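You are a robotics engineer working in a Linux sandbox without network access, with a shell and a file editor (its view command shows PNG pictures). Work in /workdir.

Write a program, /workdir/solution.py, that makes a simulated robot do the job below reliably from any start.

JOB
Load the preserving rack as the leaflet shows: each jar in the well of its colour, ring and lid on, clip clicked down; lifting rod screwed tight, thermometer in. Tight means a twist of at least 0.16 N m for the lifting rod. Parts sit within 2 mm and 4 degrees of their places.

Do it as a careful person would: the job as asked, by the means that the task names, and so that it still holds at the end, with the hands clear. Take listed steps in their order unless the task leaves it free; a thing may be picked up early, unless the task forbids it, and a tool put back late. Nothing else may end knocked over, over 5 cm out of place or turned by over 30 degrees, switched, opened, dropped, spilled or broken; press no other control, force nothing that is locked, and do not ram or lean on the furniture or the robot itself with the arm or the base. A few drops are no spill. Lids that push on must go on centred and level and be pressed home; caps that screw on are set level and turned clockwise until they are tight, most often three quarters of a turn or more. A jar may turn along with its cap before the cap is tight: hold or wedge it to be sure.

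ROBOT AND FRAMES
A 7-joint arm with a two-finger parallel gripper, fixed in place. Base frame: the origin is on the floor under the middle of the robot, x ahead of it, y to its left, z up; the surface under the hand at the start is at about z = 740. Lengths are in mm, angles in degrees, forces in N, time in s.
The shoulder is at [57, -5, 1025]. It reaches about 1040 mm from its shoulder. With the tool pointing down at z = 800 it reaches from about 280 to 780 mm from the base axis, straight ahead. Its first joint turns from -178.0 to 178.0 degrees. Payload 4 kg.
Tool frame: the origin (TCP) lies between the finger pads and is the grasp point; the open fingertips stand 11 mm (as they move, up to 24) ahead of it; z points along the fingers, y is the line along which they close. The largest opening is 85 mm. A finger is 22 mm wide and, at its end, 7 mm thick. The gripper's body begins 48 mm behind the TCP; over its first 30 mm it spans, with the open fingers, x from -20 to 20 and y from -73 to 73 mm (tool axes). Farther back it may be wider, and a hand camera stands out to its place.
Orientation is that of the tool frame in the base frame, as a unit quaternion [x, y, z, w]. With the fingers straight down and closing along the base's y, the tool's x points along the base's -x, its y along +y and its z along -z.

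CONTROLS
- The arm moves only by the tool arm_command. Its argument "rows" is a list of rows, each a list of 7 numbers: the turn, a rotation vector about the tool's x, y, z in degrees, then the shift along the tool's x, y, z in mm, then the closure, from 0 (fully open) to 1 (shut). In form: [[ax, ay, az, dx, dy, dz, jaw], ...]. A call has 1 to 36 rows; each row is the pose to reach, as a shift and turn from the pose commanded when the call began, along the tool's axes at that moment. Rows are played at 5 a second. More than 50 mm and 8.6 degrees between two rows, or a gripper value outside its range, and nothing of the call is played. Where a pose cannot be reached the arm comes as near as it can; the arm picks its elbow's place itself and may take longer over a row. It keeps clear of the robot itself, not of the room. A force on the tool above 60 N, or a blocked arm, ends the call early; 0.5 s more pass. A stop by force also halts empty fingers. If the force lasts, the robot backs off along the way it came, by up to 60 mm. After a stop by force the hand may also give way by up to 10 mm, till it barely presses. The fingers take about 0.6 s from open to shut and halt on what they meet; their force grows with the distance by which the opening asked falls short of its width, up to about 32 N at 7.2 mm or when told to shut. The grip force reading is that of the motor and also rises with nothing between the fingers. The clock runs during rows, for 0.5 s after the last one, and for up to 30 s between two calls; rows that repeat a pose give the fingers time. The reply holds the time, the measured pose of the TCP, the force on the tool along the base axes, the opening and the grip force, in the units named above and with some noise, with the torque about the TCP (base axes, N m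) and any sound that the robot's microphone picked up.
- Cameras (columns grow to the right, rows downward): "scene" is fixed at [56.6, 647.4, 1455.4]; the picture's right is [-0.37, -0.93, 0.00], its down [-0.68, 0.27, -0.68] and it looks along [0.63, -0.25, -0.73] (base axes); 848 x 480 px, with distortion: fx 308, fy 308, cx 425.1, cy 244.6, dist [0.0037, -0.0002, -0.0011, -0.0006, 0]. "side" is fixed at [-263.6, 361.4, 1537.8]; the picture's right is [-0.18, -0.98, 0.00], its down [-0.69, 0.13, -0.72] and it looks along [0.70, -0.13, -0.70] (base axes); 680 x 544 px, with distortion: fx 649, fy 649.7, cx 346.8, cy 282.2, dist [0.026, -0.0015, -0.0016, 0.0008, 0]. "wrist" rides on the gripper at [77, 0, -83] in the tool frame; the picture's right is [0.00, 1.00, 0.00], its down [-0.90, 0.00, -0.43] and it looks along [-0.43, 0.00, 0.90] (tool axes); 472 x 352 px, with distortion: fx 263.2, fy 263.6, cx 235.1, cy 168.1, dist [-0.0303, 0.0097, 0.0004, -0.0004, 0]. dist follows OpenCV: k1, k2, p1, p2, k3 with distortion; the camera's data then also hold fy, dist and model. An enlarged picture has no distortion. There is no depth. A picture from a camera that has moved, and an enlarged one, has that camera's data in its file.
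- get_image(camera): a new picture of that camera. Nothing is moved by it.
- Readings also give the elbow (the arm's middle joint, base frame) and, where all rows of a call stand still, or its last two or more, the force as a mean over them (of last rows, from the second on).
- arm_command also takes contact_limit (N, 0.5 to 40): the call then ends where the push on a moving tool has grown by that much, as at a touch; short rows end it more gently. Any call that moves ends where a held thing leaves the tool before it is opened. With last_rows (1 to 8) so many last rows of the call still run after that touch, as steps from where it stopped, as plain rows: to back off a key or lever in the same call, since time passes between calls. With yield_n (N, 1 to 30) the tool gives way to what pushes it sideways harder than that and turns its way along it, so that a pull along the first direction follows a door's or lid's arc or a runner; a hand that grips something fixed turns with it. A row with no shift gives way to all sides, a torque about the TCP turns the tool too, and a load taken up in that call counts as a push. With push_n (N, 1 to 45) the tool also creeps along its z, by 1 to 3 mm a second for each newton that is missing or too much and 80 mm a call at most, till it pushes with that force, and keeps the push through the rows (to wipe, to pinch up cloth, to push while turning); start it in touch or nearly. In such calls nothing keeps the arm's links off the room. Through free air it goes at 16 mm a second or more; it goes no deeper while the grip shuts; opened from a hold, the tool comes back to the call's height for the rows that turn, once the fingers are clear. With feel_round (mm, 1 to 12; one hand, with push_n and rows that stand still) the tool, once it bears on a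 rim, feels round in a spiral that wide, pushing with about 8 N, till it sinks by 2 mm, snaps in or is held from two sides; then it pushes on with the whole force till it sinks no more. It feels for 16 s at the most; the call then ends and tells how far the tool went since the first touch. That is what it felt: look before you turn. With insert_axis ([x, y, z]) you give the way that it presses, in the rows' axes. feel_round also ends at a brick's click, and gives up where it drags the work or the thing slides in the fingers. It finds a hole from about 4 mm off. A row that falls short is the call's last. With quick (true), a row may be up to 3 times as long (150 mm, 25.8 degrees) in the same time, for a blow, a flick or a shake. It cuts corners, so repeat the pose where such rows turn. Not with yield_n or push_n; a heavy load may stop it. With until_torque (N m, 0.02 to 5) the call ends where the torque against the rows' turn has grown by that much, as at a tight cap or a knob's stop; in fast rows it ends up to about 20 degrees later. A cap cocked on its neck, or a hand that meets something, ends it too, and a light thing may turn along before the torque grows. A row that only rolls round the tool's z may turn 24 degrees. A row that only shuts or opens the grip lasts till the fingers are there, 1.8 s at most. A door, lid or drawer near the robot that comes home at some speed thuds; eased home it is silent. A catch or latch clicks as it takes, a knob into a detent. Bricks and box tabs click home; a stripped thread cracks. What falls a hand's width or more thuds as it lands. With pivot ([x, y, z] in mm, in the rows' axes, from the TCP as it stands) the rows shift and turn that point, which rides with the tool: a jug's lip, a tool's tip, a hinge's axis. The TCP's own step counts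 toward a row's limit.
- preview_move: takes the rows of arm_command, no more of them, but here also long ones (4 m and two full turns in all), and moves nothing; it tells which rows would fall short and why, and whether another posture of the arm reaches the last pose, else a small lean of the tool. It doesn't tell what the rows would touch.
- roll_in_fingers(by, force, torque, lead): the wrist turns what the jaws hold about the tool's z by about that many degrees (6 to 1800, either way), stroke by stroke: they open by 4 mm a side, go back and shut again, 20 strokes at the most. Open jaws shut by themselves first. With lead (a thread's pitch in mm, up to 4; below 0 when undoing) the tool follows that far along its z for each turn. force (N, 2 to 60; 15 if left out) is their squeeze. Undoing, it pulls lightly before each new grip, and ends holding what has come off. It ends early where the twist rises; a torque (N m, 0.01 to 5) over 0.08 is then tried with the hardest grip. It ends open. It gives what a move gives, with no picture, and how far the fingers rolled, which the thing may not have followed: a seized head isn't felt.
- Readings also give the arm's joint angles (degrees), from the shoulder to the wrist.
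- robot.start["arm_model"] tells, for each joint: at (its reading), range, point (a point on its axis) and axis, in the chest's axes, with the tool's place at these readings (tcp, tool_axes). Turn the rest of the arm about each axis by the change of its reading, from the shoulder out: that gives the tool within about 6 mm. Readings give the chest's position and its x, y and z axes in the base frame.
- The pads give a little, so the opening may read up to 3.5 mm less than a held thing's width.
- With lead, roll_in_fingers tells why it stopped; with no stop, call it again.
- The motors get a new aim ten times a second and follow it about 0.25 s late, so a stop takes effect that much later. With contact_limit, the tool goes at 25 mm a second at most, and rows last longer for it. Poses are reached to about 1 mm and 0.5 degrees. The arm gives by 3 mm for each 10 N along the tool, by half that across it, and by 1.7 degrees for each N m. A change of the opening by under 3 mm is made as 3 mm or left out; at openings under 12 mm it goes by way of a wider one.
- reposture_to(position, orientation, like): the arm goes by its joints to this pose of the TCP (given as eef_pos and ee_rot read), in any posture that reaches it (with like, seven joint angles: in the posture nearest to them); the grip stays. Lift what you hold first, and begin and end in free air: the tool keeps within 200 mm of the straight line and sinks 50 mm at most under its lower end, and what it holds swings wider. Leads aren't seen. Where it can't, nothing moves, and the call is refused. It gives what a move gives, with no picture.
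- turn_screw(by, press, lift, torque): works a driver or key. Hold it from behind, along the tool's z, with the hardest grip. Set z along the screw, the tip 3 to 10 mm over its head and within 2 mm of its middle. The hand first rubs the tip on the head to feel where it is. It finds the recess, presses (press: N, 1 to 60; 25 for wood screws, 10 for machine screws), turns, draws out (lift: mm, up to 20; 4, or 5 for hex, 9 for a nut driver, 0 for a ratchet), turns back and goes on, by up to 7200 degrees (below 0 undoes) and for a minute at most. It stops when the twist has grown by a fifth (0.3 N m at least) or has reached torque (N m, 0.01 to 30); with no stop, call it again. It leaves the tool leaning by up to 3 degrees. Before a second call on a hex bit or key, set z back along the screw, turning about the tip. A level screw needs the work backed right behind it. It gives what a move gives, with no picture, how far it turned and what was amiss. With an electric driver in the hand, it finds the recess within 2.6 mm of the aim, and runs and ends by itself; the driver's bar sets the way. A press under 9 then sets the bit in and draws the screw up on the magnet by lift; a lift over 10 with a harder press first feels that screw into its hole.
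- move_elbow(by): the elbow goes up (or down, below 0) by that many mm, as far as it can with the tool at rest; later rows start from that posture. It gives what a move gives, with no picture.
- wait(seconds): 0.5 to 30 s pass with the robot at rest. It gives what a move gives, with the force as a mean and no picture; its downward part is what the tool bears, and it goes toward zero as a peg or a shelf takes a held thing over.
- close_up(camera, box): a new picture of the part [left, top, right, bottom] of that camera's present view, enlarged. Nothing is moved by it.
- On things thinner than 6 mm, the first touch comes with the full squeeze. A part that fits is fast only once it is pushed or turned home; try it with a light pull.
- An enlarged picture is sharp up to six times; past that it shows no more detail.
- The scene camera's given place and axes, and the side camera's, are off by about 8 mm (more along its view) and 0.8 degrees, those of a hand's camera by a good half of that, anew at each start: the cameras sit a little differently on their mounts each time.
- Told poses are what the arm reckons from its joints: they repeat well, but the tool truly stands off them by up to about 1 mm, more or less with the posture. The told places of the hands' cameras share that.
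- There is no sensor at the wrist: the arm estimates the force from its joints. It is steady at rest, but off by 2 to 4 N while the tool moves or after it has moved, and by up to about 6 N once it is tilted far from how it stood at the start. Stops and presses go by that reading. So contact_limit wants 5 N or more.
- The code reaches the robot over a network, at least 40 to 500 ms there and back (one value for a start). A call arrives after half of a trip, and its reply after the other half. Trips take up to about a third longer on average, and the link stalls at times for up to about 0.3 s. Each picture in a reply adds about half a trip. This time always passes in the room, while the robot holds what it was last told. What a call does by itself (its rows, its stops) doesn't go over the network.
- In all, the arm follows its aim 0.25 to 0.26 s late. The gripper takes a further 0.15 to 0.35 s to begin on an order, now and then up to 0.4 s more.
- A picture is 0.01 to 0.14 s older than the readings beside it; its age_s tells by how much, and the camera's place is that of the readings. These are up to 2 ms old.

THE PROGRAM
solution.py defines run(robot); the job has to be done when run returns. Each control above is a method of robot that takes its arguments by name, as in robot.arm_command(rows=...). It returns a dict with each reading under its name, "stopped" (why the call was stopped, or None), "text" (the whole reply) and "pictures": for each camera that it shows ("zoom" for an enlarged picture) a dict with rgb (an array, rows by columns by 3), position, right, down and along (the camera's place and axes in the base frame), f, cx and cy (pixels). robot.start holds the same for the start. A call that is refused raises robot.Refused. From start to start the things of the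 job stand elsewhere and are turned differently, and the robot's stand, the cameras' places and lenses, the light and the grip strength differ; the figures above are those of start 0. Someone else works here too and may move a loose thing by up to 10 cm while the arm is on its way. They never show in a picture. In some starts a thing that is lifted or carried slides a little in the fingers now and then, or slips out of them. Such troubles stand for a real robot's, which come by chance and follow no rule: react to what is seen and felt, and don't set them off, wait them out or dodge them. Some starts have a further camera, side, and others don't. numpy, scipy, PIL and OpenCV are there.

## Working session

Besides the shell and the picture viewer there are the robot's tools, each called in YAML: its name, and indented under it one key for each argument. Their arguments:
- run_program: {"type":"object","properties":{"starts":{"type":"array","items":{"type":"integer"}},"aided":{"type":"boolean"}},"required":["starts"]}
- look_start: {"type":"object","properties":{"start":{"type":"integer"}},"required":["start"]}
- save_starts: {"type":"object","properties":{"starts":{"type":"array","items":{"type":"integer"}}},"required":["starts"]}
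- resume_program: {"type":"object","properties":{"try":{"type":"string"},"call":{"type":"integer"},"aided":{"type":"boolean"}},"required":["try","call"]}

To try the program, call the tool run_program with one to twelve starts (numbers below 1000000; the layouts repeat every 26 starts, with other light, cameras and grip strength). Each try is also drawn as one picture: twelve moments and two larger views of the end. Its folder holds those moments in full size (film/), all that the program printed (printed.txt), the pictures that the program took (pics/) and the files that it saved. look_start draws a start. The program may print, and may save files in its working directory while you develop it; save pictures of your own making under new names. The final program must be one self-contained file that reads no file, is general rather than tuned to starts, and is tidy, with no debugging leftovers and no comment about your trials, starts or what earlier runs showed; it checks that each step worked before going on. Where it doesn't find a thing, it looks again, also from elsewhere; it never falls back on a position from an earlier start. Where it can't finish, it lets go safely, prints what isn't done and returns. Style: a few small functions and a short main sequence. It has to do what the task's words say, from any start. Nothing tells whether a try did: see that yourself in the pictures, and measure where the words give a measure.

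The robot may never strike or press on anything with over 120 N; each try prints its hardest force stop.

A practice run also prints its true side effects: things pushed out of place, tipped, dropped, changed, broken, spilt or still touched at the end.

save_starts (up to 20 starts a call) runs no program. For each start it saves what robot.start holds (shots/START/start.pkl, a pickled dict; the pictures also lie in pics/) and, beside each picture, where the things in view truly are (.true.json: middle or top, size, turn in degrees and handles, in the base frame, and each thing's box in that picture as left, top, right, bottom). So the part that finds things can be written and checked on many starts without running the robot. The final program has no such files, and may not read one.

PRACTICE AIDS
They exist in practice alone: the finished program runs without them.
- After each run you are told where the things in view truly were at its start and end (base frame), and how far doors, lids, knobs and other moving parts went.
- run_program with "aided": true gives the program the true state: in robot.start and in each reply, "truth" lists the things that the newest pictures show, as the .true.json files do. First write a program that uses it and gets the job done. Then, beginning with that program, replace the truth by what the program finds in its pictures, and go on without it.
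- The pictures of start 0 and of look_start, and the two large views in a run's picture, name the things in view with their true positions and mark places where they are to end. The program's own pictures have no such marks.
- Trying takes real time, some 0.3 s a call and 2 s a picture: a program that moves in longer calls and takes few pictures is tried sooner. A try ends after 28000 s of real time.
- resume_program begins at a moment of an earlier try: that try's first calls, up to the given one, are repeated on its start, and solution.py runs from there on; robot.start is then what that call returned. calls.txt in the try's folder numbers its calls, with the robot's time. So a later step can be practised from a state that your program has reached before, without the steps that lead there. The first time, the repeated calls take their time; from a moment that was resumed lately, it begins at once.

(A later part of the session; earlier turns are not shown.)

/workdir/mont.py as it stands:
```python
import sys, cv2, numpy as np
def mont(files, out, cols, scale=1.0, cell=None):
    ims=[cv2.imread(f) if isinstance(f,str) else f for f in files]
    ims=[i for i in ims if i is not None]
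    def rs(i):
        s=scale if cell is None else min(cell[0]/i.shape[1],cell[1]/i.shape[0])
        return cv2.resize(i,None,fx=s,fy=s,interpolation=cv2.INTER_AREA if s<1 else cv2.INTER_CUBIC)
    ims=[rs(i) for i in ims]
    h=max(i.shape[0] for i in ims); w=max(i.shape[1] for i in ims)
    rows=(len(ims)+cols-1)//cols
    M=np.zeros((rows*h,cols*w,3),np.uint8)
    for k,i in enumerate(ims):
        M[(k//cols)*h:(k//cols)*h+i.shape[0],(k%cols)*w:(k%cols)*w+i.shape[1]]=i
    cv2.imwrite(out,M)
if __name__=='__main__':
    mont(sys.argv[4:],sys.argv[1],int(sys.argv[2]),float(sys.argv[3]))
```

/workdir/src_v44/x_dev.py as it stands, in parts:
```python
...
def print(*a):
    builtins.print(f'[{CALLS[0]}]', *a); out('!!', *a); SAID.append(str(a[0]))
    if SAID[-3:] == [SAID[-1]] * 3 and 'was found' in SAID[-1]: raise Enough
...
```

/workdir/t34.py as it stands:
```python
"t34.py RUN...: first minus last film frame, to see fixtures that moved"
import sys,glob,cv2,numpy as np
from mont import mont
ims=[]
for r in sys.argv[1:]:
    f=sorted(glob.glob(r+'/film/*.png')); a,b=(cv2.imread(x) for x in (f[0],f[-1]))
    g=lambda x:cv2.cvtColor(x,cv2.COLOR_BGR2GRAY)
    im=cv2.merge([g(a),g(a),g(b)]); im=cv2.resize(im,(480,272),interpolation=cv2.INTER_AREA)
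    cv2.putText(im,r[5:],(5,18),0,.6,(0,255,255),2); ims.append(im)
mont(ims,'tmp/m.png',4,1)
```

run_program:
  starts: [96,98,99,100,101,102,103,104,108,110,112,117]

```text
start 96: the program ran to its end; ended at 1435 s after 879 calls; force stops 0; side effects: none; picture: runs/044_start96/film.png
truly, at the start (base frame, mm): preserving rack middle [569.0, 201.0, 766.0], turned -50.0 degrees; green baby food jar middle [270.0, 426.0, 772.0], turned 172.0 degrees; rubber sealing ring middle [424.0, 453.0, 756.0], turned 44.0 degrees; glass jar lid middle [380.0, 155.0, 746.0], turned 22.0 degrees; orange baby food jar middle [196.0, 372.0, 772.0], turned -70.0 degrees; rubber sealing ring middle [490.0, 385.0, 756.0], turned 44.0 degrees; glass jar lid middle [816.0, -48.0, 746.0], turned 160.0 degrees; yellow baby food jar middle [253.0, 280.0, 772.0], turned 132.0 degrees; rubber sealing ring middle [486.0, 513.0, 756.0], turned 44.0 degrees; glass jar lid middle [600.0, -28.0, 746.0], turned -20.0 degrees; purple baby food jar middle [368.0, 295.0, 772.0], turned -140.0 degrees; rubber sealing ring middle [552.0, 445.0, 756.0], turned 44.0 degrees; glass jar lid middle [443.0, 77.0, 746.0], turned 8.0 degrees; preserving thermometer middle [720.0, -115.0, 752.0], turned 5.0 degrees; spring clip middle [731.0, 270.0, 748.0], turned -67.0 degrees; spring clip middle [883.0, 12.0, 748.0], turned -36.0 degrees
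truly, at the end (base frame, mm): preserving rack middle [569.0, 201.0, 766.0], turned -50.0 degrees; green baby food jar middle [502.0, 207.0, 779.0], turned 137.0 degrees; rubber sealing ring middle [641.0, 200.0, 804.0], turned 131.0 degrees; glass jar lid middle [563.0, 136.0, 811.0], turned 18.0 degrees; orange baby food jar middle [563.0, 136.0, 779.0], turned -135.0 degrees; rubber sealing ring middle [498.0, 204.0, 804.0], turned -49.0 degrees; glass jar lid middle [636.0, 197.0, 811.0], turned -175.0 degrees; yellow baby food jar middle [636.0, 197.0, 779.0], turned 142.0 degrees; rubber sealing ring middle [579.0, 272.0, 804.0], turned 131.0 degrees; glass jar lid middle [575.0, 268.0, 811.0], turned 20.0 degrees; purple baby food jar middle [575.0, 268.0, 779.0], turned -145.0 degrees; rubber sealing ring middle [559.0, 132.0, 804.0], turned -49.0 degrees; glass jar lid middle [502.0, 207.0, 811.0], turned 34.0 degrees; preserving thermometer middle [637.0, 257.0, 803.0], turned 37.0 degrees; spring clip middle [636.0, 197.0, 810.0], turned 130.0 degrees; spring clip middle [502.0, 207.0, 810.0], turned 130.0 degrees
Trouble: the fingers missed the clip

start 98: the program ran to its end; ended at 1406 s after 889 calls; force stops 0; side effects: none; picture: runs/044_start98/film.png
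truly, at the start (base frame, mm): preserving rack middle [496.0, -213.0, 766.0], turned -90.0 degrees; green baby food jar middle [361.0, -24.0, 772.0], turned 97.0 degrees; rubber sealing ring middle [539.0, 51.0, 756.0], turned 0.0 degrees; glass jar lid middle [554.0, -597.0, 746.0], turned 85.0 degrees; orange baby food jar middle [336.0, -254.0, 772.0], turned -2.0 degrees; rubber sealing ring middle [539.0, -44.0, 756.0], turned 0.0 degrees; glass jar lid middle [361.0, -605.0, 746.0], turned -95.0 degrees; yellow baby food jar middle [509.0, 189.0, 772.0], turned 168.0 degrees; rubber sealing ring middle [625.0, 51.0, 756.0], turned 0.0 degrees; glass jar lid middle [319.0, -125.0, 746.0], turned -145.0 degrees; purple baby food jar middle [409.0, 121.0, 772.0], turned 89.0 degrees; rubber sealing ring middle [625.0, -44.0, 756.0], turned 0.0 degrees; glass jar lid middle [335.0, -366.0, 746.0], turned 78.0 degrees; preserving thermometer middle [522.0, -613.0, 752.0], turned 174.0 degrees; spring clip middle [735.0, -478.0, 748.0], turned 88.0 degrees; spring clip middle [559.0, -490.0, 748.0], turned 9.0 degrees
truly, at the end (base frame, mm): preserving rack middle [496.0, -213.0, 766.0], turned -90.0 degrees; green baby food jar middle [448.0, -166.0, 779.0], turned 73.0 degrees; rubber sealing ring middle [547.0, -166.0, 804.0], turned 90.0 degrees; glass jar lid middle [542.0, -260.0, 811.0], turned 100.0 degrees; orange baby food jar middle [448.0, -259.0, 779.0], turned 13.0 degrees; rubber sealing ring middle [443.0, -259.0, 804.0], turned -90.0 degrees; glass jar lid middle [542.0, -165.0, 811.0], turned -50.0 degrees; yellow baby food jar middle [543.0, -260.0, 779.0], turned 168.0 degrees; rubber sealing ring middle [549.0, -261.0, 804.0], turned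 90.0 degrees; glass jar lid middle [448.0, -259.0, 811.0], turned -130.0 degrees; purple baby food jar middle [542.0, -166.0, 779.0], turned 58.0 degrees; rubber sealing ring middle [443.0, -166.0, 804.0], turned -90.0 degrees; glass jar lid middle [448.0, -167.0, 811.0], turned 122.0 degrees; preserving thermometer middle [583.0, -215.0, 803.0], turned -64.0 degrees; spring clip middle [543.0, -260.0, 810.0], turned 89.0 degrees; spring clip middle [542.0, -166.0, 810.0], turned -90.0 degrees
Trouble: the green jar is not where it should be

start 99: the program ran to its end; ended at 1665 s after 1056 calls; force stops 0; side effects: none; picture: runs/044_start99/film.png
truly, at the start (base frame, mm): preserving rack middle [535.0, 114.0, 766.0], turned -83.0 degrees; green baby food jar middle [337.0, 91.0, 772.0], turned -77.0 degrees; rubber sealing ring middle [554.0, 394.0, 756.0], turned 4.0 degrees; glass jar lid middle [570.0, -179.0, 746.0], turned 174.0 degrees; orange baby food jar middle [434.0, 441.0, 772.0], turned 174.0 degrees; rubber sealing ring middle [561.0, 300.0, 756.0], turned 4.0 degrees; glass jar lid middle [457.0, -168.0, 746.0], turned 5.0 degrees; yellow baby food jar middle [519.0, 517.0, 772.0], turned 87.0 degrees; rubber sealing ring middle [640.0, 400.0, 756.0], turned 4.0 degrees; glass jar lid middle [545.0, -284.0, 746.0], turned -16.0 degrees; purple baby food jar middle [424.0, 331.0, 772.0], turned 130.0 degrees; rubber sealing ring middle [647.0, 306.0, 756.0], turned 4.0 degrees; glass jar lid middle [376.0, -300.0, 746.0], turned -179.0 degrees; preserving thermometer middle [451.0, -69.0, 752.0], turned -104.0 degrees; spring clip middle [328.0, -17.0, 748.0], turned 3.0 degrees; spring clip middle [578.0, -70.0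, 748.0], turned 65.0 degrees
truly, at the end (base frame, mm): preserving rack middle [535.0, 114.0, 766.0], turned -83.0 degrees; green baby food jar middle [481.0, 154.0, 779.0], turned -70.0 degrees; rubber sealing ring middle [580.0, 167.0, 804.0], turned 97.0 degrees; glass jar lid middle [575.0, 166.0, 811.0], turned -149.0 degrees; orange baby food jar middle [493.0, 61.0, 779.0], turned 106.0 degrees; rubber sealing ring middle [487.0, 61.0, 804.0], turned -83.0 degrees; glass jar lid middle [493.0, 62.0, 811.0], turned 57.0 degrees; yellow baby food jar middle [586.0, 73.0, 779.0], turned 79.0 degrees; rubber sealing ring middle [592.0, 74.0, 804.0], turned 97.0 degrees; glass jar lid middle [585.0, 73.0, 811.0], turned 22.0 degrees; purple baby food jar middle [575.0, 166.0, 779.0], turned 92.0 degrees; rubber sealing ring middle [476.0, 154.0, 804.0], turned -83.0 degrees; glass jar lid middle [481.0, 154.0, 811.0], turned -97.0 degrees; preserving thermometer middle [622.0, 126.0, 803.0], turned -146.0 degrees; spring clip middle [481.0, 154.0, 810.0], turned -83.0 degrees; spring clip middle [493.0, 61.0, 810.0], turned -83.0 degrees
Trouble: the fingers missed the clip
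Trouble: the fingers missed the clip

start 100: the program ran to its end; ended at 1689 s after 1241 calls; force stops 0; side effects: none; picture: runs/044_start100/film.png
truly, at the start (base frame, mm): preserving rack middle [500.0, -200.0, 766.0], turned -90.0 degrees; green baby food jar middle [381.0, 185.0, 772.0], turned 127.0 degrees; rubber sealing ring middle [534.0, 132.0, 756.0], turned 5.0 degrees; glass jar lid middle [385.0, -372.0, 746.0], turned -76.0 degrees; orange baby food jar middle [321.0, -33.0, 772.0], turned 93.0 degrees; rubber sealing ring middle [542.0, 37.0, 756.0], turned 5.0 degrees; glass jar lid middle [379.0, -555.0, 746.0], turned 17.0 degrees; yellow baby food jar middle [331.0, -152.0, 772.0], turned -147.0 degrees; rubber sealing ring middle [619.0, 139.0, 756.0], turned 5.0 degrees; glass jar lid middle [553.0, -597.0, 746.0], turned -49.0 degrees; purple baby food jar middle [370.0, 54.0, 772.0], turned -111.0 degrees; rubber sealing ring middle [628.0, 44.0, 756.0], turned 5.0 degrees; glass jar lid middle [447.0, -464.0, 746.0], turned 75.0 degrees; preserving thermometer middle [652.0, -136.0, 752.0], turned 179.0 degrees; spring clip middle [519.0, -360.0, 759.0], turned -91.0 degrees; spring clip middle [586.0, -356.0, 748.0], turned -52.0 degrees
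truly, at the end (base frame, mm): preserving rack middle [500.0, -200.0, 766.0], turned -90.0 degrees; green baby food jar middle [452.0, -152.0, 779.0], turned 82.0 degrees; rubber sealing ring middle [553.0, -153.0, 804.0], turned 90.0 degrees; glass jar lid middle [453.0, -246.0, 811.0], turned -64.0 degrees; orange baby food jar middle [453.0, -246.0, 779.0], turned 69.0 degrees; rubber sealing ring middle [448.0, -247.0, 804.0], turned -90.0 degrees; glass jar lid middle [547.0, -152.0, 811.0], turned 62.0 degrees; yellow baby food jar middle [547.0, -246.0, 779.0], turned -86.0 degrees; rubber sealing ring middle [552.0, -247.0, 804.0], turned 91.0 degrees; glass jar lid middle [547.0, -246.0, 811.0], turned -20.0 degrees; purple baby food jar middle [547.0, -153.0, 779.0], turned -124.0 degrees; rubber sealing ring middle [447.0, -152.0, 804.0], turned -89.0 degrees; glass jar lid middle [452.0, -152.0, 811.0], turned 120.0 degrees; preserving thermometer middle [588.0, -199.0, 803.0], turned 168.0 degrees; spring clip middle [453.0, -246.0, 810.0], turned -90.0 degrees; spring clip middle [452.0, -152.0, 810.0], turned 90.0 degrees
Trouble: the purple jar did not come up
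Trouble: the clip did not come up
Trouble: the clip did not come up
Trouble: the thermometer is not upright in the fingers

start 101: the program ran to its end; ended at 1316 s after 750 calls; force stops 0; side effects: none; picture: runs/044_start101/film.png
truly, at the start (base frame, mm): preserving rack middle [486.0, 282.0, 766.0], turned -46.0 degrees; green baby food jar middle [137.0, 411.0, 772.0], turned 140.0 degrees; rubber sealing ring middle [323.0, 532.0, 756.0], turned 32.0 degrees; glass jar lid middle [655.0, -88.0, 746.0], turned -4.0 degrees; orange baby food jar middle [219.0, 313.0, 772.0], turned 84.0 degrees; rubber sealing ring middle [374.0, 452.0, 756.0], turned 32.0 degrees; glass jar lid middle [571.0, -52.0, 746.0], turned 132.0 degrees; yellow baby food jar middle [377.0, 152.0, 772.0], turned -159.0 degrees; rubber sealing ring middle [396.0, 578.0, 756.0], turned 32.0 degrees; glass jar lid middle [583.0, 146.0, 746.0], turned 30.0 degrees; purple baby food jar middle [233.0, 464.0, 772.0], turned -129.0 degrees; rubber sealing ring middle [446.0, 498.0, 756.0], turned 32.0 degrees; glass jar lid middle [728.0, 23.0, 746.0], turned -55.0 degrees; preserving thermometer middle [881.0, 61.0, 752.0], turned -69.0 degrees; spring clip middle [688.0, 126.0, 748.0], turned -142.0 degrees; spring clip middle [499.0, 44.0, 748.0], turned -25.0 degrees
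truly, at the end (base frame, mm): preserving rack middle [486.0, 282.0, 766.0], turned -46.0 degrees; green baby food jar middle [419.0, 284.0, 779.0], turned 108.0 degrees; rubber sealing ring middle [492.0, 353.0, 804.0], turned 134.0 degrees; glass jar lid middle [487.0, 349.0, 811.0], turned 55.0 degrees; orange baby food jar middle [484.0, 216.0, 779.0], turned 38.0 degrees; rubber sealing ring middle [415.0, 280.0, 804.0], turned -47.0 degrees; glass jar lid middle [483.0, 216.0, 811.0], turned 176.0 degrees; yellow baby food jar middle [552.0, 281.0, 779.0], turned -100.0 degrees; rubber sealing ring middle [556.0, 285.0, 804.0], turned 134.0 degrees; glass jar lid middle [419.0, 284.0, 811.0], turned 59.0 degrees; purple baby food jar middle [488.0, 349.0, 779.0], turned -160.0 degrees; rubber sealing ring middle [480.0, 212.0, 804.0], turned -47.0 degrees; glass jar lid middle [551.0, 281.0, 811.0], turned -11.0 degrees; preserving thermometer middle [549.0, 342.0, 803.0], turned 43.0 degrees; spring clip middle [484.0, 216.0, 810.0], turned -47.0 degrees; spring clip middle [419.0, 284.0, 810.0], turned 134.0 degrees

start 102: the program ran to its end; ended at 1650 s after 892 calls; force stops 0; side effects: none; picture: runs/044_start102/film.png
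truly, at the start (base frame, mm): preserving rack middle [513.0, 325.0, 766.0], turned 55.0 degrees; green baby food jar middle [132.0, 541.0, 772.0], turned 55.0 degrees; rubber sealing ring middle [265.0, 558.0, 756.0], turned 45.0 degrees; glass jar lid middle [474.0, 105.0, 746.0], turned 169.0 degrees; orange baby food jar middle [214.0, 302.0, 772.0], turned 83.0 degrees; rubber sealing ring middle [333.0, 491.0, 756.0], turned 45.0 degrees; glass jar lid middle [528.0, 44.0, 746.0], turned -132.0 degrees; yellow baby food jar middle [295.0, 410.0, 772.0], turned -157.0 degrees; rubber sealing ring middle [326.0, 619.0, 756.0], turned 45.0 degrees; glass jar lid middle [298.0, 257.0, 746.0], turned -120.0 degrees; purple baby food jar middle [165.0, 424.0, 772.0], turned 118.0 degrees; rubber sealing ring middle [393.0, 551.0, 756.0], turned 45.0 degrees; glass jar lid middle [656.0, 3.0, 746.0], turned 49.0 degrees; preserving thermometer middle [605.0, -66.0, 752.0], turned -142.0 degrees; spring clip middle [580.0, 130.0, 748.0], turned 57.0 degrees; spring clip middle [891.0, 156.0, 748.0], turned 47.0 degrees
truly, at the end (base frame, mm): preserving rack middle [513.0, 325.0, 766.0], turned 55.0 degrees; green baby food jar middle [524.0, 259.0, 779.0], turned -10.0 degrees; rubber sealing ring middle [498.0, 394.0, 804.0], turned -125.0 degrees; glass jar lid middle [523.0, 259.0, 811.0], turned 179.0 degrees; orange baby food jar middle [578.0, 336.0, 779.0], turned 62.0 degrees; rubber sealing ring middle [529.0, 256.0, 804.0], turned 53.0 degrees; glass jar lid middle [447.0, 313.0, 811.0], turned -104.0 degrees; yellow baby food jar middle [502.0, 391.0, 779.0], turned 168.0 degrees; rubber sealing ring middle [442.0, 316.0, 804.0], turned -125.0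 degrees; glass jar lid middle [577.0, 336.0, 811.0], turned -139.0 degrees; purple baby food jar middle [447.0, 313.0, 779.0], turned 83.0 degrees; rubber sealing ring middle [582.0, 333.0, 804.0], turned 55.0 degrees; glass jar lid middle [503.0, 390.0, 811.0], turned 89.0 degrees; preserving thermometer middle [440.0, 376.0, 804.0], turned 40.0 degrees; spring clip middle [578.0, 336.0, 810.0], turned 54.0 degrees; spring clip middle [502.0, 391.0, 810.0], turned 54.0 degrees
Trouble: the fingers missed the clip

start 103: the program ran to its end; ended at 1372 s after 916 calls; force stops 0; side effects: none; picture: runs/044_start103/film.png
truly, at the start (base frame, mm): preserving rack middle [503.0, -153.0, 766.0], turned -91.0 degrees; green baby food jar middle [382.0, 109.0, 772.0], turned 26.0 degrees; rubber sealing ring middle [567.0, 139.0, 756.0], turned -15.0 degrees; glass jar lid middle [338.0, -151.0, 746.0], turned -66.0 degrees; orange baby food jar middle [334.0, 5.0, 772.0], turned 107.0 degrees; rubber sealing ring middle [543.0, 47.0, 756.0], turned -15.0 degrees; glass jar lid middle [431.0, -541.0, 746.0], turned -24.0 degrees; yellow baby food jar middle [390.0, 215.0, 772.0], turned -129.0 degrees; rubber sealing ring middle [650.0, 116.0, 756.0], turned -15.0 degrees; glass jar lid middle [327.0, -337.0, 746.0], turned -42.0 degrees; purple baby food jar middle [433.0, 16.0, 772.0], turned 162.0 degrees; rubber sealing ring middle [626.0, 25.0, 756.0], turned -15.0 degrees; glass jar lid middle [498.0, -417.0, 746.0], turned 42.0 degrees; preserving thermometer middle [439.0, -313.0, 752.0], turned 101.0 degrees; spring clip middle [512.0, -514.0, 748.0], turned 102.0 degrees; spring clip middle [406.0, -444.0, 748.0], turned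 69.0 degrees
truly, at the end (base frame, mm): preserving rack middle [503.0, -153.0, 766.0], turned -91.0 degrees; green baby food jar middle [456.0, -105.0, 779.0], turned 9.0 degrees; rubber sealing ring middle [556.0, -107.0, 804.0], turned 88.0 degrees; glass jar lid middle [454.0, -198.0, 811.0], turned -37.0 degrees; orange baby food jar middle [454.0, -198.0, 779.0], turned 76.0 degrees; rubber sealing ring middle [450.0, -105.0, 804.0], turned -91.0 degrees; glass jar lid middle [548.0, -200.0, 811.0], turned 20.0 degrees; yellow baby food jar middle [549.0, -200.0, 779.0], turned -130.0 degrees; rubber sealing ring middle [554.0, -199.0, 804.0], turned 89.0 degrees; glass jar lid middle [455.0, -105.0, 811.0], turned 17.0 degrees; purple baby food jar middle [551.0, -107.0, 779.0], turned 162.0 degrees; rubber sealing ring middle [448.0, -198.0, 804.0], turned -90.0 degrees; glass jar lid middle [551.0, -108.0, 811.0], turned 86.0 degrees; preserving thermometer middle [592.0, -154.0, 803.0], turned -170.0 degrees; spring clip middle [549.0, -200.0, 810.0], turned 89.0 degrees; spring clip middle [456.0, -105.0, 810.0], turned 89.0 degrees
Trouble: the green jar is not where it should be

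start 104: the program ran to its end; ended at 1359 s after 777 calls; force stops 0; side effects: none; picture: runs/044_start104/film.png
truly, at the start (base frame, mm): preserving rack middle [580.0, 321.0, 766.0], turned -135.0 degrees; green baby food jar middle [394.0, 202.0, 772.0], turned -27.0 degrees; rubber sealing ring middle [360.0, 507.0, 756.0], turned 45.0 degrees; glass jar lid middle [801.0, -76.0, 746.0], turned -119.0 degrees; orange baby food jar middle [347.0, 367.0, 772.0], turned -107.0 degrees; rubber sealing ring middle [427.0, 440.0, 756.0], turned 45.0 degrees; glass jar lid middle [491.0, 163.0, 746.0], turned 41.0 degrees; yellow baby food jar middle [224.0, 386.0, 772.0], turned -76.0 degrees; rubber sealing ring middle [421.0, 568.0, 756.0], turned 45.0 degrees; glass jar lid middle [600.0, 61.0, 746.0], turned 22.0 degrees; purple baby food jar middle [235.0, 531.0, 772.0], turned 174.0 degrees; rubber sealing ring middle [488.0, 501.0, 756.0], turned 45.0 degrees; glass jar lid middle [691.0, -48.0, 746.0], turned -134.0 degrees; preserving thermometer middle [995.0, 109.0, 752.0], turned 42.0 degrees; spring clip middle [864.0, 33.0, 748.0], turned -69.0 degrees; spring clip middle [675.0, 171.0, 748.0], turned 86.0 degrees
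truly, at the end (base frame, mm): preserving rack middle [580.0, 321.0, 766.0], turned -135.0 degrees; green baby food jar middle [581.0, 386.0, 779.0], turned -42.0 degrees; rubber sealing ring middle [583.0, 250.0, 804.0], turned 46.0 degrees; glass jar lid middle [646.0, 319.0, 811.0], turned -89.0 degrees; orange baby food jar middle [515.0, 320.0, 779.0], turned -122.0 degrees; rubber sealing ring middle [510.0, 325.0, 804.0], turned -134.0 degrees; glass jar lid middle [514.0, 320.0, 811.0], turned 55.0 degrees; yellow baby food jar middle [580.0, 253.0, 779.0], turned -120.0 degrees; rubber sealing ring middle [650.0, 315.0, 804.0], turned 45.0 degrees; glass jar lid middle [580.0, 253.0, 811.0], turned 38.0 degrees; purple baby food jar middle [647.0, 319.0, 779.0], turned 129.0 degrees; rubber sealing ring middle [577.0, 391.0, 804.0], turned -135.0 degrees; glass jar lid middle [581.0, 386.0, 811.0], turned -105.0 degrees; preserving thermometer middle [643.0, 258.0, 803.0], turned 41.0 degrees; spring clip middle [515.0, 320.0, 810.0], turned 45.0 degrees; spring clip middle [581.0, 386.0, 810.0], turned -135.0 degrees

start 108: the program ran to its end; ended at 1675 s after 1011 calls; force stops 0; side effects: none; picture: runs/044_start108/film.png
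truly, at the start (base frame, mm): preserving rack middle [530.0, 247.0, 766.0], turned -45.0 degrees; green baby food jar middle [337.0, 200.0, 772.0], turned 13.0 degrees; rubber sealing ring middle [389.0, 486.0, 756.0], turned 44.0 degrees; glass jar lid middle [670.0, 60.0, 746.0], turned -119.0 degrees; orange baby food jar middle [294.0, 351.0, 772.0], turned 77.0 degrees; rubber sealing ring middle [455.0, 417.0, 756.0], turned 44.0 degrees; glass jar lid middle [577.0, -110.0, 746.0], turned -109.0 degrees; yellow baby food jar middle [187.0, 517.0, 772.0], turned 160.0 degrees; rubber sealing ring middle [451.0, 545.0, 756.0], turned 44.0 degrees; glass jar lid middle [570.0, 41.0, 746.0], turned 119.0 degrees; purple baby food jar middle [300.0, 537.0, 772.0], turned -131.0 degrees; rubber sealing ring middle [517.0, 477.0, 756.0], turned 44.0 degrees; glass jar lid middle [691.0, -47.0, 746.0], turned 152.0 degrees; preserving thermometer middle [636.0, 127.0, 752.0], turned 133.0 degrees; spring clip middle [742.0, 96.0, 748.0], turned -34.0 degrees; spring clip middle [739.0, 234.0, 748.0], turned 161.0 degrees
truly, at the end (base frame, mm): preserving rack middle [530.0, 248.0, 766.0], turned -45.0 degrees; green baby food jar middle [463.0, 248.0, 779.0], turned 13.0 degrees; rubber sealing ring middle [534.0, 317.0, 804.0], turned 135.0 degrees; glass jar lid middle [531.0, 313.0, 811.0], turned -90.0 degrees; orange baby food jar middle [531.0, 181.0, 779.0], turned 27.0 degrees; rubber sealing ring middle [459.0, 244.0, 804.0], turned -45.0 degrees; glass jar lid middle [463.0, 247.0, 811.0], turned -64.0 degrees; yellow baby food jar middle [597.0, 248.0, 779.0], turned 174.0 degrees; rubber sealing ring middle [601.0, 252.0, 804.0], turned 134.0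 degrees; glass jar lid middle [530.0, 180.0, 811.0], turned 149.0 degrees; purple baby food jar middle [531.0, 314.0, 779.0], turned -161.0 degrees; rubber sealing ring middle [527.0, 177.0, 804.0], turned -45.0 degrees; glass jar lid middle [596.0, 247.0, 811.0], turned -178.0 degrees; preserving thermometer middle [592.0, 311.0, 803.0], turned 18.0 degrees; spring clip middle [531.0, 181.0, 810.0], turned -45.0 degrees; spring clip middle [531.0, 314.0, 810.0], turned 135.0 degrees
Trouble: the clip did not come up

start 110: the program ran to its end; ended at 1526 s after 1037 calls; force stops 0; side effects: none; picture: runs/044_start110/film.png
truly, at the start (base frame, mm): preserving rack middle [601.0, 318.0, 766.0], turned -45.0 degrees; green baby food jar middle [306.0, 393.0, 772.0], turned 56.0 degrees; rubber sealing ring middle [416.0, 540.0, 756.0], turned 39.0 degrees; glass jar lid middle [669.0, -20.0, 746.0], turned 46.0 degrees; orange baby food jar middle [420.0, 400.0, 772.0], turned 37.0 degrees; rubber sealing ring middle [475.0, 466.0, 756.0], turned 39.0 degrees; glass jar lid middle [774.0, 33.0, 746.0], turned -39.0 degrees; yellow baby food jar middle [238.0, 513.0, 772.0], turned -117.0 degrees; rubber sealing ring middle [483.0, 594.0, 756.0], turned 39.0 degrees; glass jar lid middle [758.0, 146.0, 746.0], turned -63.0 degrees; purple baby food jar middle [405.0, 273.0, 772.0], turned -78.0 degrees; rubber sealing ring middle [542.0, 520.0, 756.0], turned 39.0 degrees; glass jar lid middle [484.0, 199.0, 746.0], turned 169.0 degrees; preserving thermometer middle [912.0, 85.0, 752.0], turned 33.0 degrees; spring clip middle [827.0, 80.0, 748.0], turned -40.0 degrees; spring clip middle [637.0, 157.0, 748.0], turned 30.0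 degrees
truly, at the end (base frame, mm): preserving rack middle [601.0, 318.0, 766.0], turned -45.0 degrees; green baby food jar middle [534.0, 319.0, 779.0], turned 26.0 degrees; rubber sealing ring middle [605.0, 389.0, 804.0], turned 134.0 degrees; glass jar lid middle [533.0, 318.0, 811.0], turned 76.0 degrees; orange baby food jar middle [600.0, 252.0, 779.0], turned 7.0 degrees; rubber sealing ring middle [597.0, 248.0, 804.0], turned -45.0 degrees; glass jar lid middle [667.0, 319.0, 811.0], turned -9.0 degrees; yellow baby food jar middle [668.0, 319.0, 779.0], turned -117.0 degrees; rubber sealing ring middle [671.0, 323.0, 804.0], turned 135.0 degrees; glass jar lid middle [601.0, 385.0, 811.0], turned -48.0 degrees; purple baby food jar middle [601.0, 385.0, 779.0], turned -92.0 degrees; rubber sealing ring middle [530.0, 315.0, 804.0], turned -45.0 degrees; glass jar lid middle [600.0, 252.0, 811.0], turned 169.0 degrees; preserving thermometer middle [664.0, 380.0, 803.0], turned -33.0 degrees; spring clip middle [534.0, 319.0, 810.0], turned 135.0 degrees; spring clip middle [600.0, 252.0, 810.0], turned -45.0 degrees
Trouble: the purple jar is not where it should be

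start 112: the program ran to its end; ended at 1499 s after 953 calls; force stops 0; side effects: none; picture: runs/044_start112/film.png
truly, at the start (base frame, mm): preserving rack middle [525.0, 320.0, 766.0], turned -46.0 degrees; green baby food jar middle [206.0, 499.0, 772.0], turned 53.0 degrees; rubber sealing ring middle [348.0, 542.0, 756.0], turned 47.0 degrees; glass jar lid middle [674.0, 236.0, 746.0], turned 59.0 degrees; orange baby food jar middle [268.0, 440.0, 772.0], turned -75.0 degrees; rubber sealing ring middle [417.0, 478.0, 756.0], turned 47.0 degrees; glass jar lid middle [536.0, 110.0, 746.0], turned -122.0 degrees; yellow baby food jar middle [356.0, 385.0, 772.0], turned 174.0 degrees; rubber sealing ring middle [406.0, 605.0, 756.0], turned 47.0 degrees; glass jar lid middle [782.0, 70.0, 746.0], turned -119.0 degrees; purple baby food jar middle [325.0, 282.0, 772.0], turned 24.0 degrees; rubber sealing ring middle [476.0, 541.0, 756.0], turned 47.0 degrees; glass jar lid middle [421.0, 198.0, 746.0], turned -74.0 degrees; preserving thermometer middle [893.0, 114.0, 752.0], turned 74.0 degrees; spring clip middle [717.0, 340.0, 748.0], turned -16.0 degrees; spring clip middle [653.0, 62.0, 748.0], turned 170.0 degrees
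truly, at the end (base frame, mm): preserving rack middle [525.0, 320.0, 766.0], turned -46.0 degrees; green baby food jar middle [458.0, 320.0, 779.0], turned 7.0 degrees; rubber sealing ring middle [533.0, 390.0, 804.0], turned 134.0 degrees; glass jar lid middle [527.0, 386.0, 811.0], turned 73.0 degrees; orange baby food jar middle [522.0, 253.0, 779.0], turned -122.0 degrees; rubber sealing ring middle [454.0, 316.0, 804.0], turned -46.0 degrees; glass jar lid middle [458.0, 321.0, 811.0], turned -93.0 degrees; yellow baby food jar middle [591.0, 318.0, 779.0], turned -158.0 degrees; rubber sealing ring middle [595.0, 322.0, 804.0], turned 133.0 degrees; glass jar lid middle [592.0, 318.0, 811.0], turned -91.0 degrees; purple baby food jar middle [528.0, 387.0, 779.0], turned 11.0 degrees; rubber sealing ring middle [519.0, 249.0, 804.0], turned -47.0 degrees; glass jar lid middle [523.0, 252.0, 811.0], turned -76.0 degrees; preserving thermometer middle [590.0, 380.0, 803.0], turned 44.0 degrees; spring clip middle [522.0, 253.0, 810.0], turned -46.0 degrees; spring clip middle [591.0, 318.0, 810.0], turned 134.0 degrees
Trouble: the fingers missed the purple jar

start 117: the program ran to its end; ended at 2211 s after 1503 calls; force stops 0; side effects: none; picture: runs/044_start117/film.png
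truly, at the start (base frame, mm): preserving rack middle [548.0, 104.0, 766.0], turned 2.0 degrees; green baby food jar middle [378.0, 276.0, 772.0], turned 68.0 degrees; rubber sealing ring middle [543.0, 433.0, 756.0], turned 9.0 degrees; glass jar lid middle [379.0, 37.0, 746.0], turned -135.0 degrees; orange baby food jar middle [317.0, 361.0, 772.0], turned -97.0 degrees; rubber sealing ring middle [557.0, 339.0, 756.0], turned 9.0 degrees; glass jar lid middle [560.0, -71.0, 746.0], turned 134.0 degrees; yellow baby food jar middle [436.0, 499.0, 772.0], turned -168.0 degrees; rubber sealing ring middle [628.0, 446.0, 756.0], turned 9.0 degrees; glass jar lid middle [394.0, -138.0, 746.0], turned -2.0 degrees; purple baby food jar middle [334.0, 122.0, 772.0], turned -176.0 degrees; rubber sealing ring middle [642.0, 352.0, 756.0], turned 9.0 degrees; glass jar lid middle [398.0, -283.0, 746.0], turned -5.0 degrees; preserving thermometer middle [684.0, -71.0, 752.0], turned 96.0 degrees; spring clip middle [480.0, -254.0, 748.0], turned 174.0 degrees; spring clip middle [564.0, -150.0, 748.0], turned 6.0 degrees
truly, at the end (base frame, mm): preserving rack middle [548.0, 104.0, 766.0], turned 2.0 degrees; green baby food jar middle [501.0, 56.0, 779.0], turned 55.0 degrees; rubber sealing ring middle [499.0, 154.0, 804.0], turned -178.0 degrees; glass jar lid middle [597.0, 60.0, 811.0], turned -134.0 degrees; orange baby food jar middle [597.0, 59.0, 779.0], turned -140.0 degrees; rubber sealing ring middle [597.0, 54.0, 804.0], turned 1.0 degrees; glass jar lid middle [594.0, 153.0, 811.0], turned 166.0 degrees; yellow baby food jar middle [594.0, 153.0, 779.0], turned 88.0 degrees; rubber sealing ring middle [593.0, 158.0, 804.0], turned -178.0 degrees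; glass jar lid middle [501.0, 55.0, 811.0], turned 30.0 degrees; purple baby food jar middle [498.0, 149.0, 779.0], turned -175.0 degrees; rubber sealing ring middle [501.0, 50.0, 804.0], turned 2.0 degrees; glass jar lid middle [498.0, 150.0, 811.0], turned 57.0 degrees; preserving thermometer middle [545.0, 191.0, 803.0], turned 50.0 degrees; spring clip middle [597.0, 59.0, 810.0], turned -178.0 degrees; spring clip middle [501.0, 56.0, 810.0], turned 2.0 degrees
Trouble: the orange jar did not come up
Trouble: the clip did not come up
Trouble: the lifting rod does not go in
Trouble: the thermometer did not come up
Trouble: the thermometer did not stay upright
```

```bash
cd /workdir; ls runs/044_start96 runs/044_start96/film; for r in runs/044_start*; do echo $r $(grep -c "" $r/calls.txt) "| printed: $(wc -l < $r/printed.txt) | roll: $(grep -c roll_in $r/calls.txt)"; done; grep roll_in runs/044_start96/calls.txt | cut -c1-300; python -c "
import cv2; print(cv2.imread('runs/044_start96/film.png').shape)"; python t34.py runs/044_start*
```

```text
runs/044_start96:
calls.txt
film
film.png
pics
printed.txt
solution.py

runs/044_start96/film:
00_0s.png
01_47s.png
02_82s.png
03_134s.png
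04_216s.png
05_337s.png
06_469s.png
07_675s.png
08_790s.png
09_1001s.png
10_1174s.png
11_1435s.png
runs/044_start100 1241 | printed: 4 | roll: 3
runs/044_start101 750 | printed: 0 | roll: 3
runs/044_start102 892 | printed: 1 | roll: 3
runs/044_start103 916 | printed: 1 | roll: 3
runs/044_start104 777 | printed: 0 | roll: 3
runs/044_start108 1011 | printed: 1 | roll: 3
runs/044_start110 1037 | printed: 1 | roll: 3
runs/044_start112 953 | printed: 1 | roll: 3
runs/044_start117 1503 | printed: 5 | roll: 3
runs/044_start96 879 | printed: 1 | roll: 3
runs/044_start98 889 | printed: 1 | roll: 3
runs/044_start99 1056 | printed: 2 | roll: 3
825 1227.1 s roll_in_fingers
826 1287.5 s roll_in_fingers
827 1355.4 s roll_in_fingers
(1000, 1280, 3)
```

View /workdir/tmp/m.png

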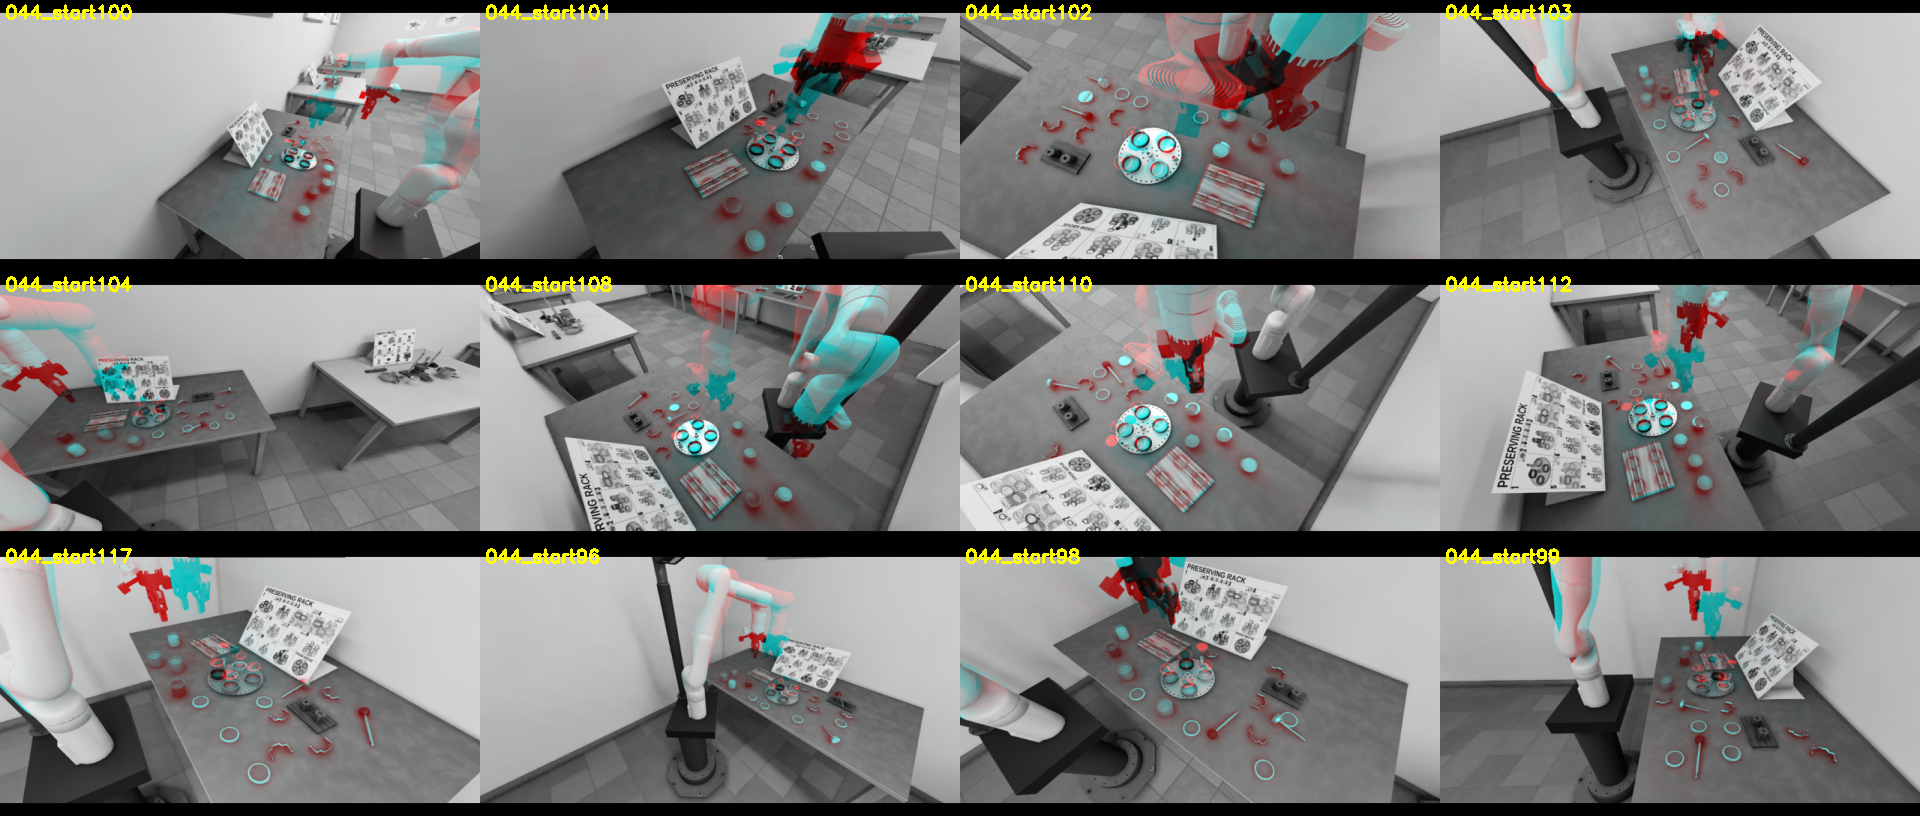

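View /workdir/runs/044_start117/film.png

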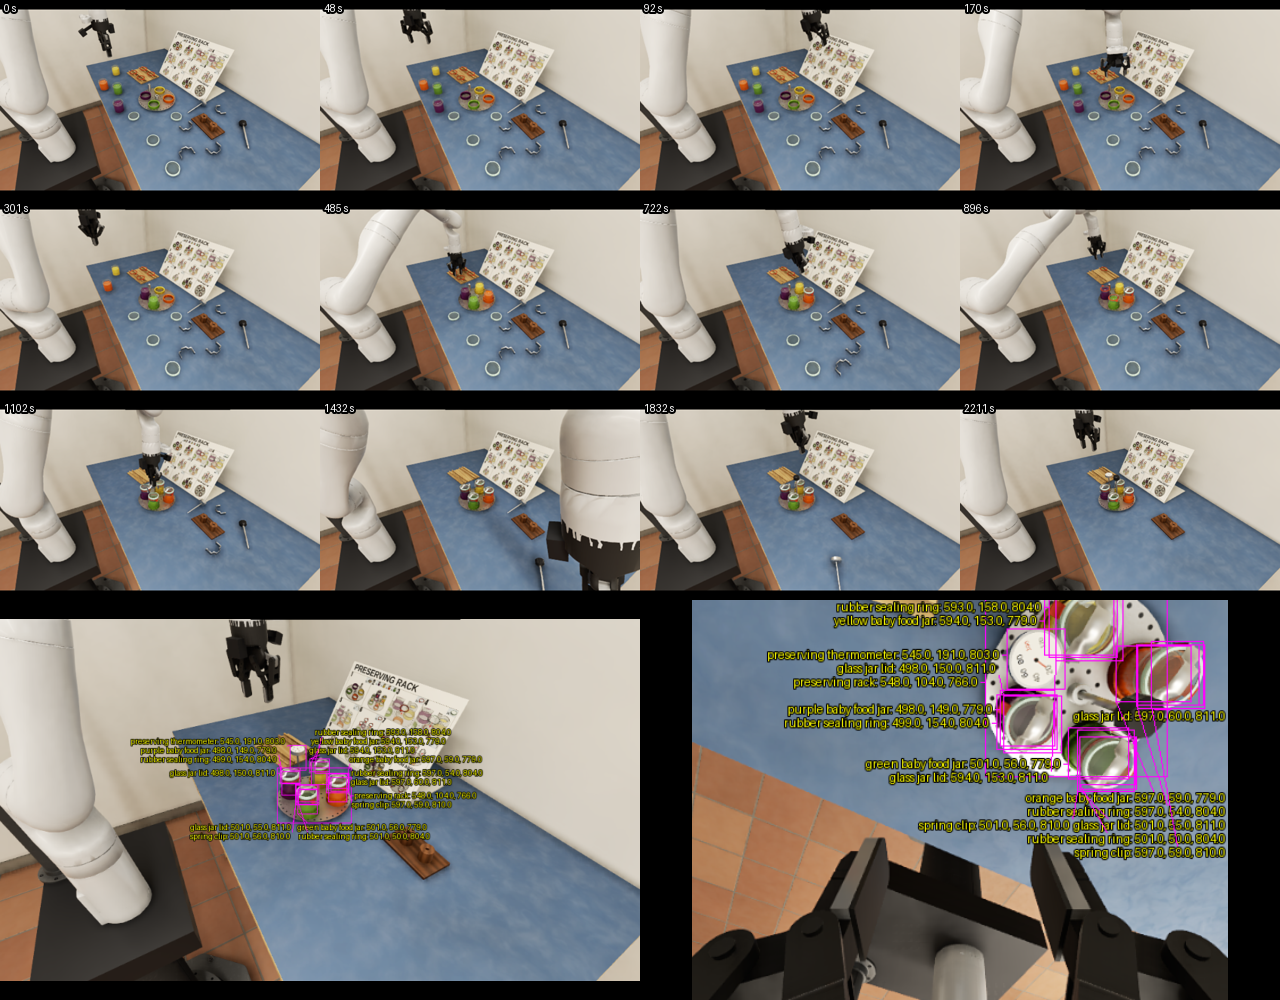

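```bash
cd /workdir; cat > t48.py <<'E'
"end wrist views (from film.png) and the last rack close-up of each try"
import sys,glob,cv2,numpy as np
from mont import mont
ims=[]
for r in sys.argv[1:]:
    f=sorted(glob.glob(r+'/pics/*zoom*.png'),key=lambda p:int(p.split('/')[-1].split('_')[0]))
    im=cv2.imread(f[-1]); h,w=im.shape[:2]; s=min(480/w,400/h); im=cv2.resize(im,None,fx=s,fy=s,interpolation=cv2.INTER_AREA)
    c=np.zeros((400,480,3),np.uint8); c[:im.shape[0],:im.shape[1]]=im
    cv2.putText(c,r[5:]+' '+f[-1].split('/')[-1][:5],(5,18),0,.6,(0,255,255),2); ims.append(c)
mont(ims,'tmp/m.png',4,1)
E
ls runs/044_start96/pics | tail -4; ls runs/044_start96/pics | wc -l; python t48.py runs/044_start*
```

```text
924_zoom.json
924_zoom.png
928_zoom.json
928_zoom.png
260
```

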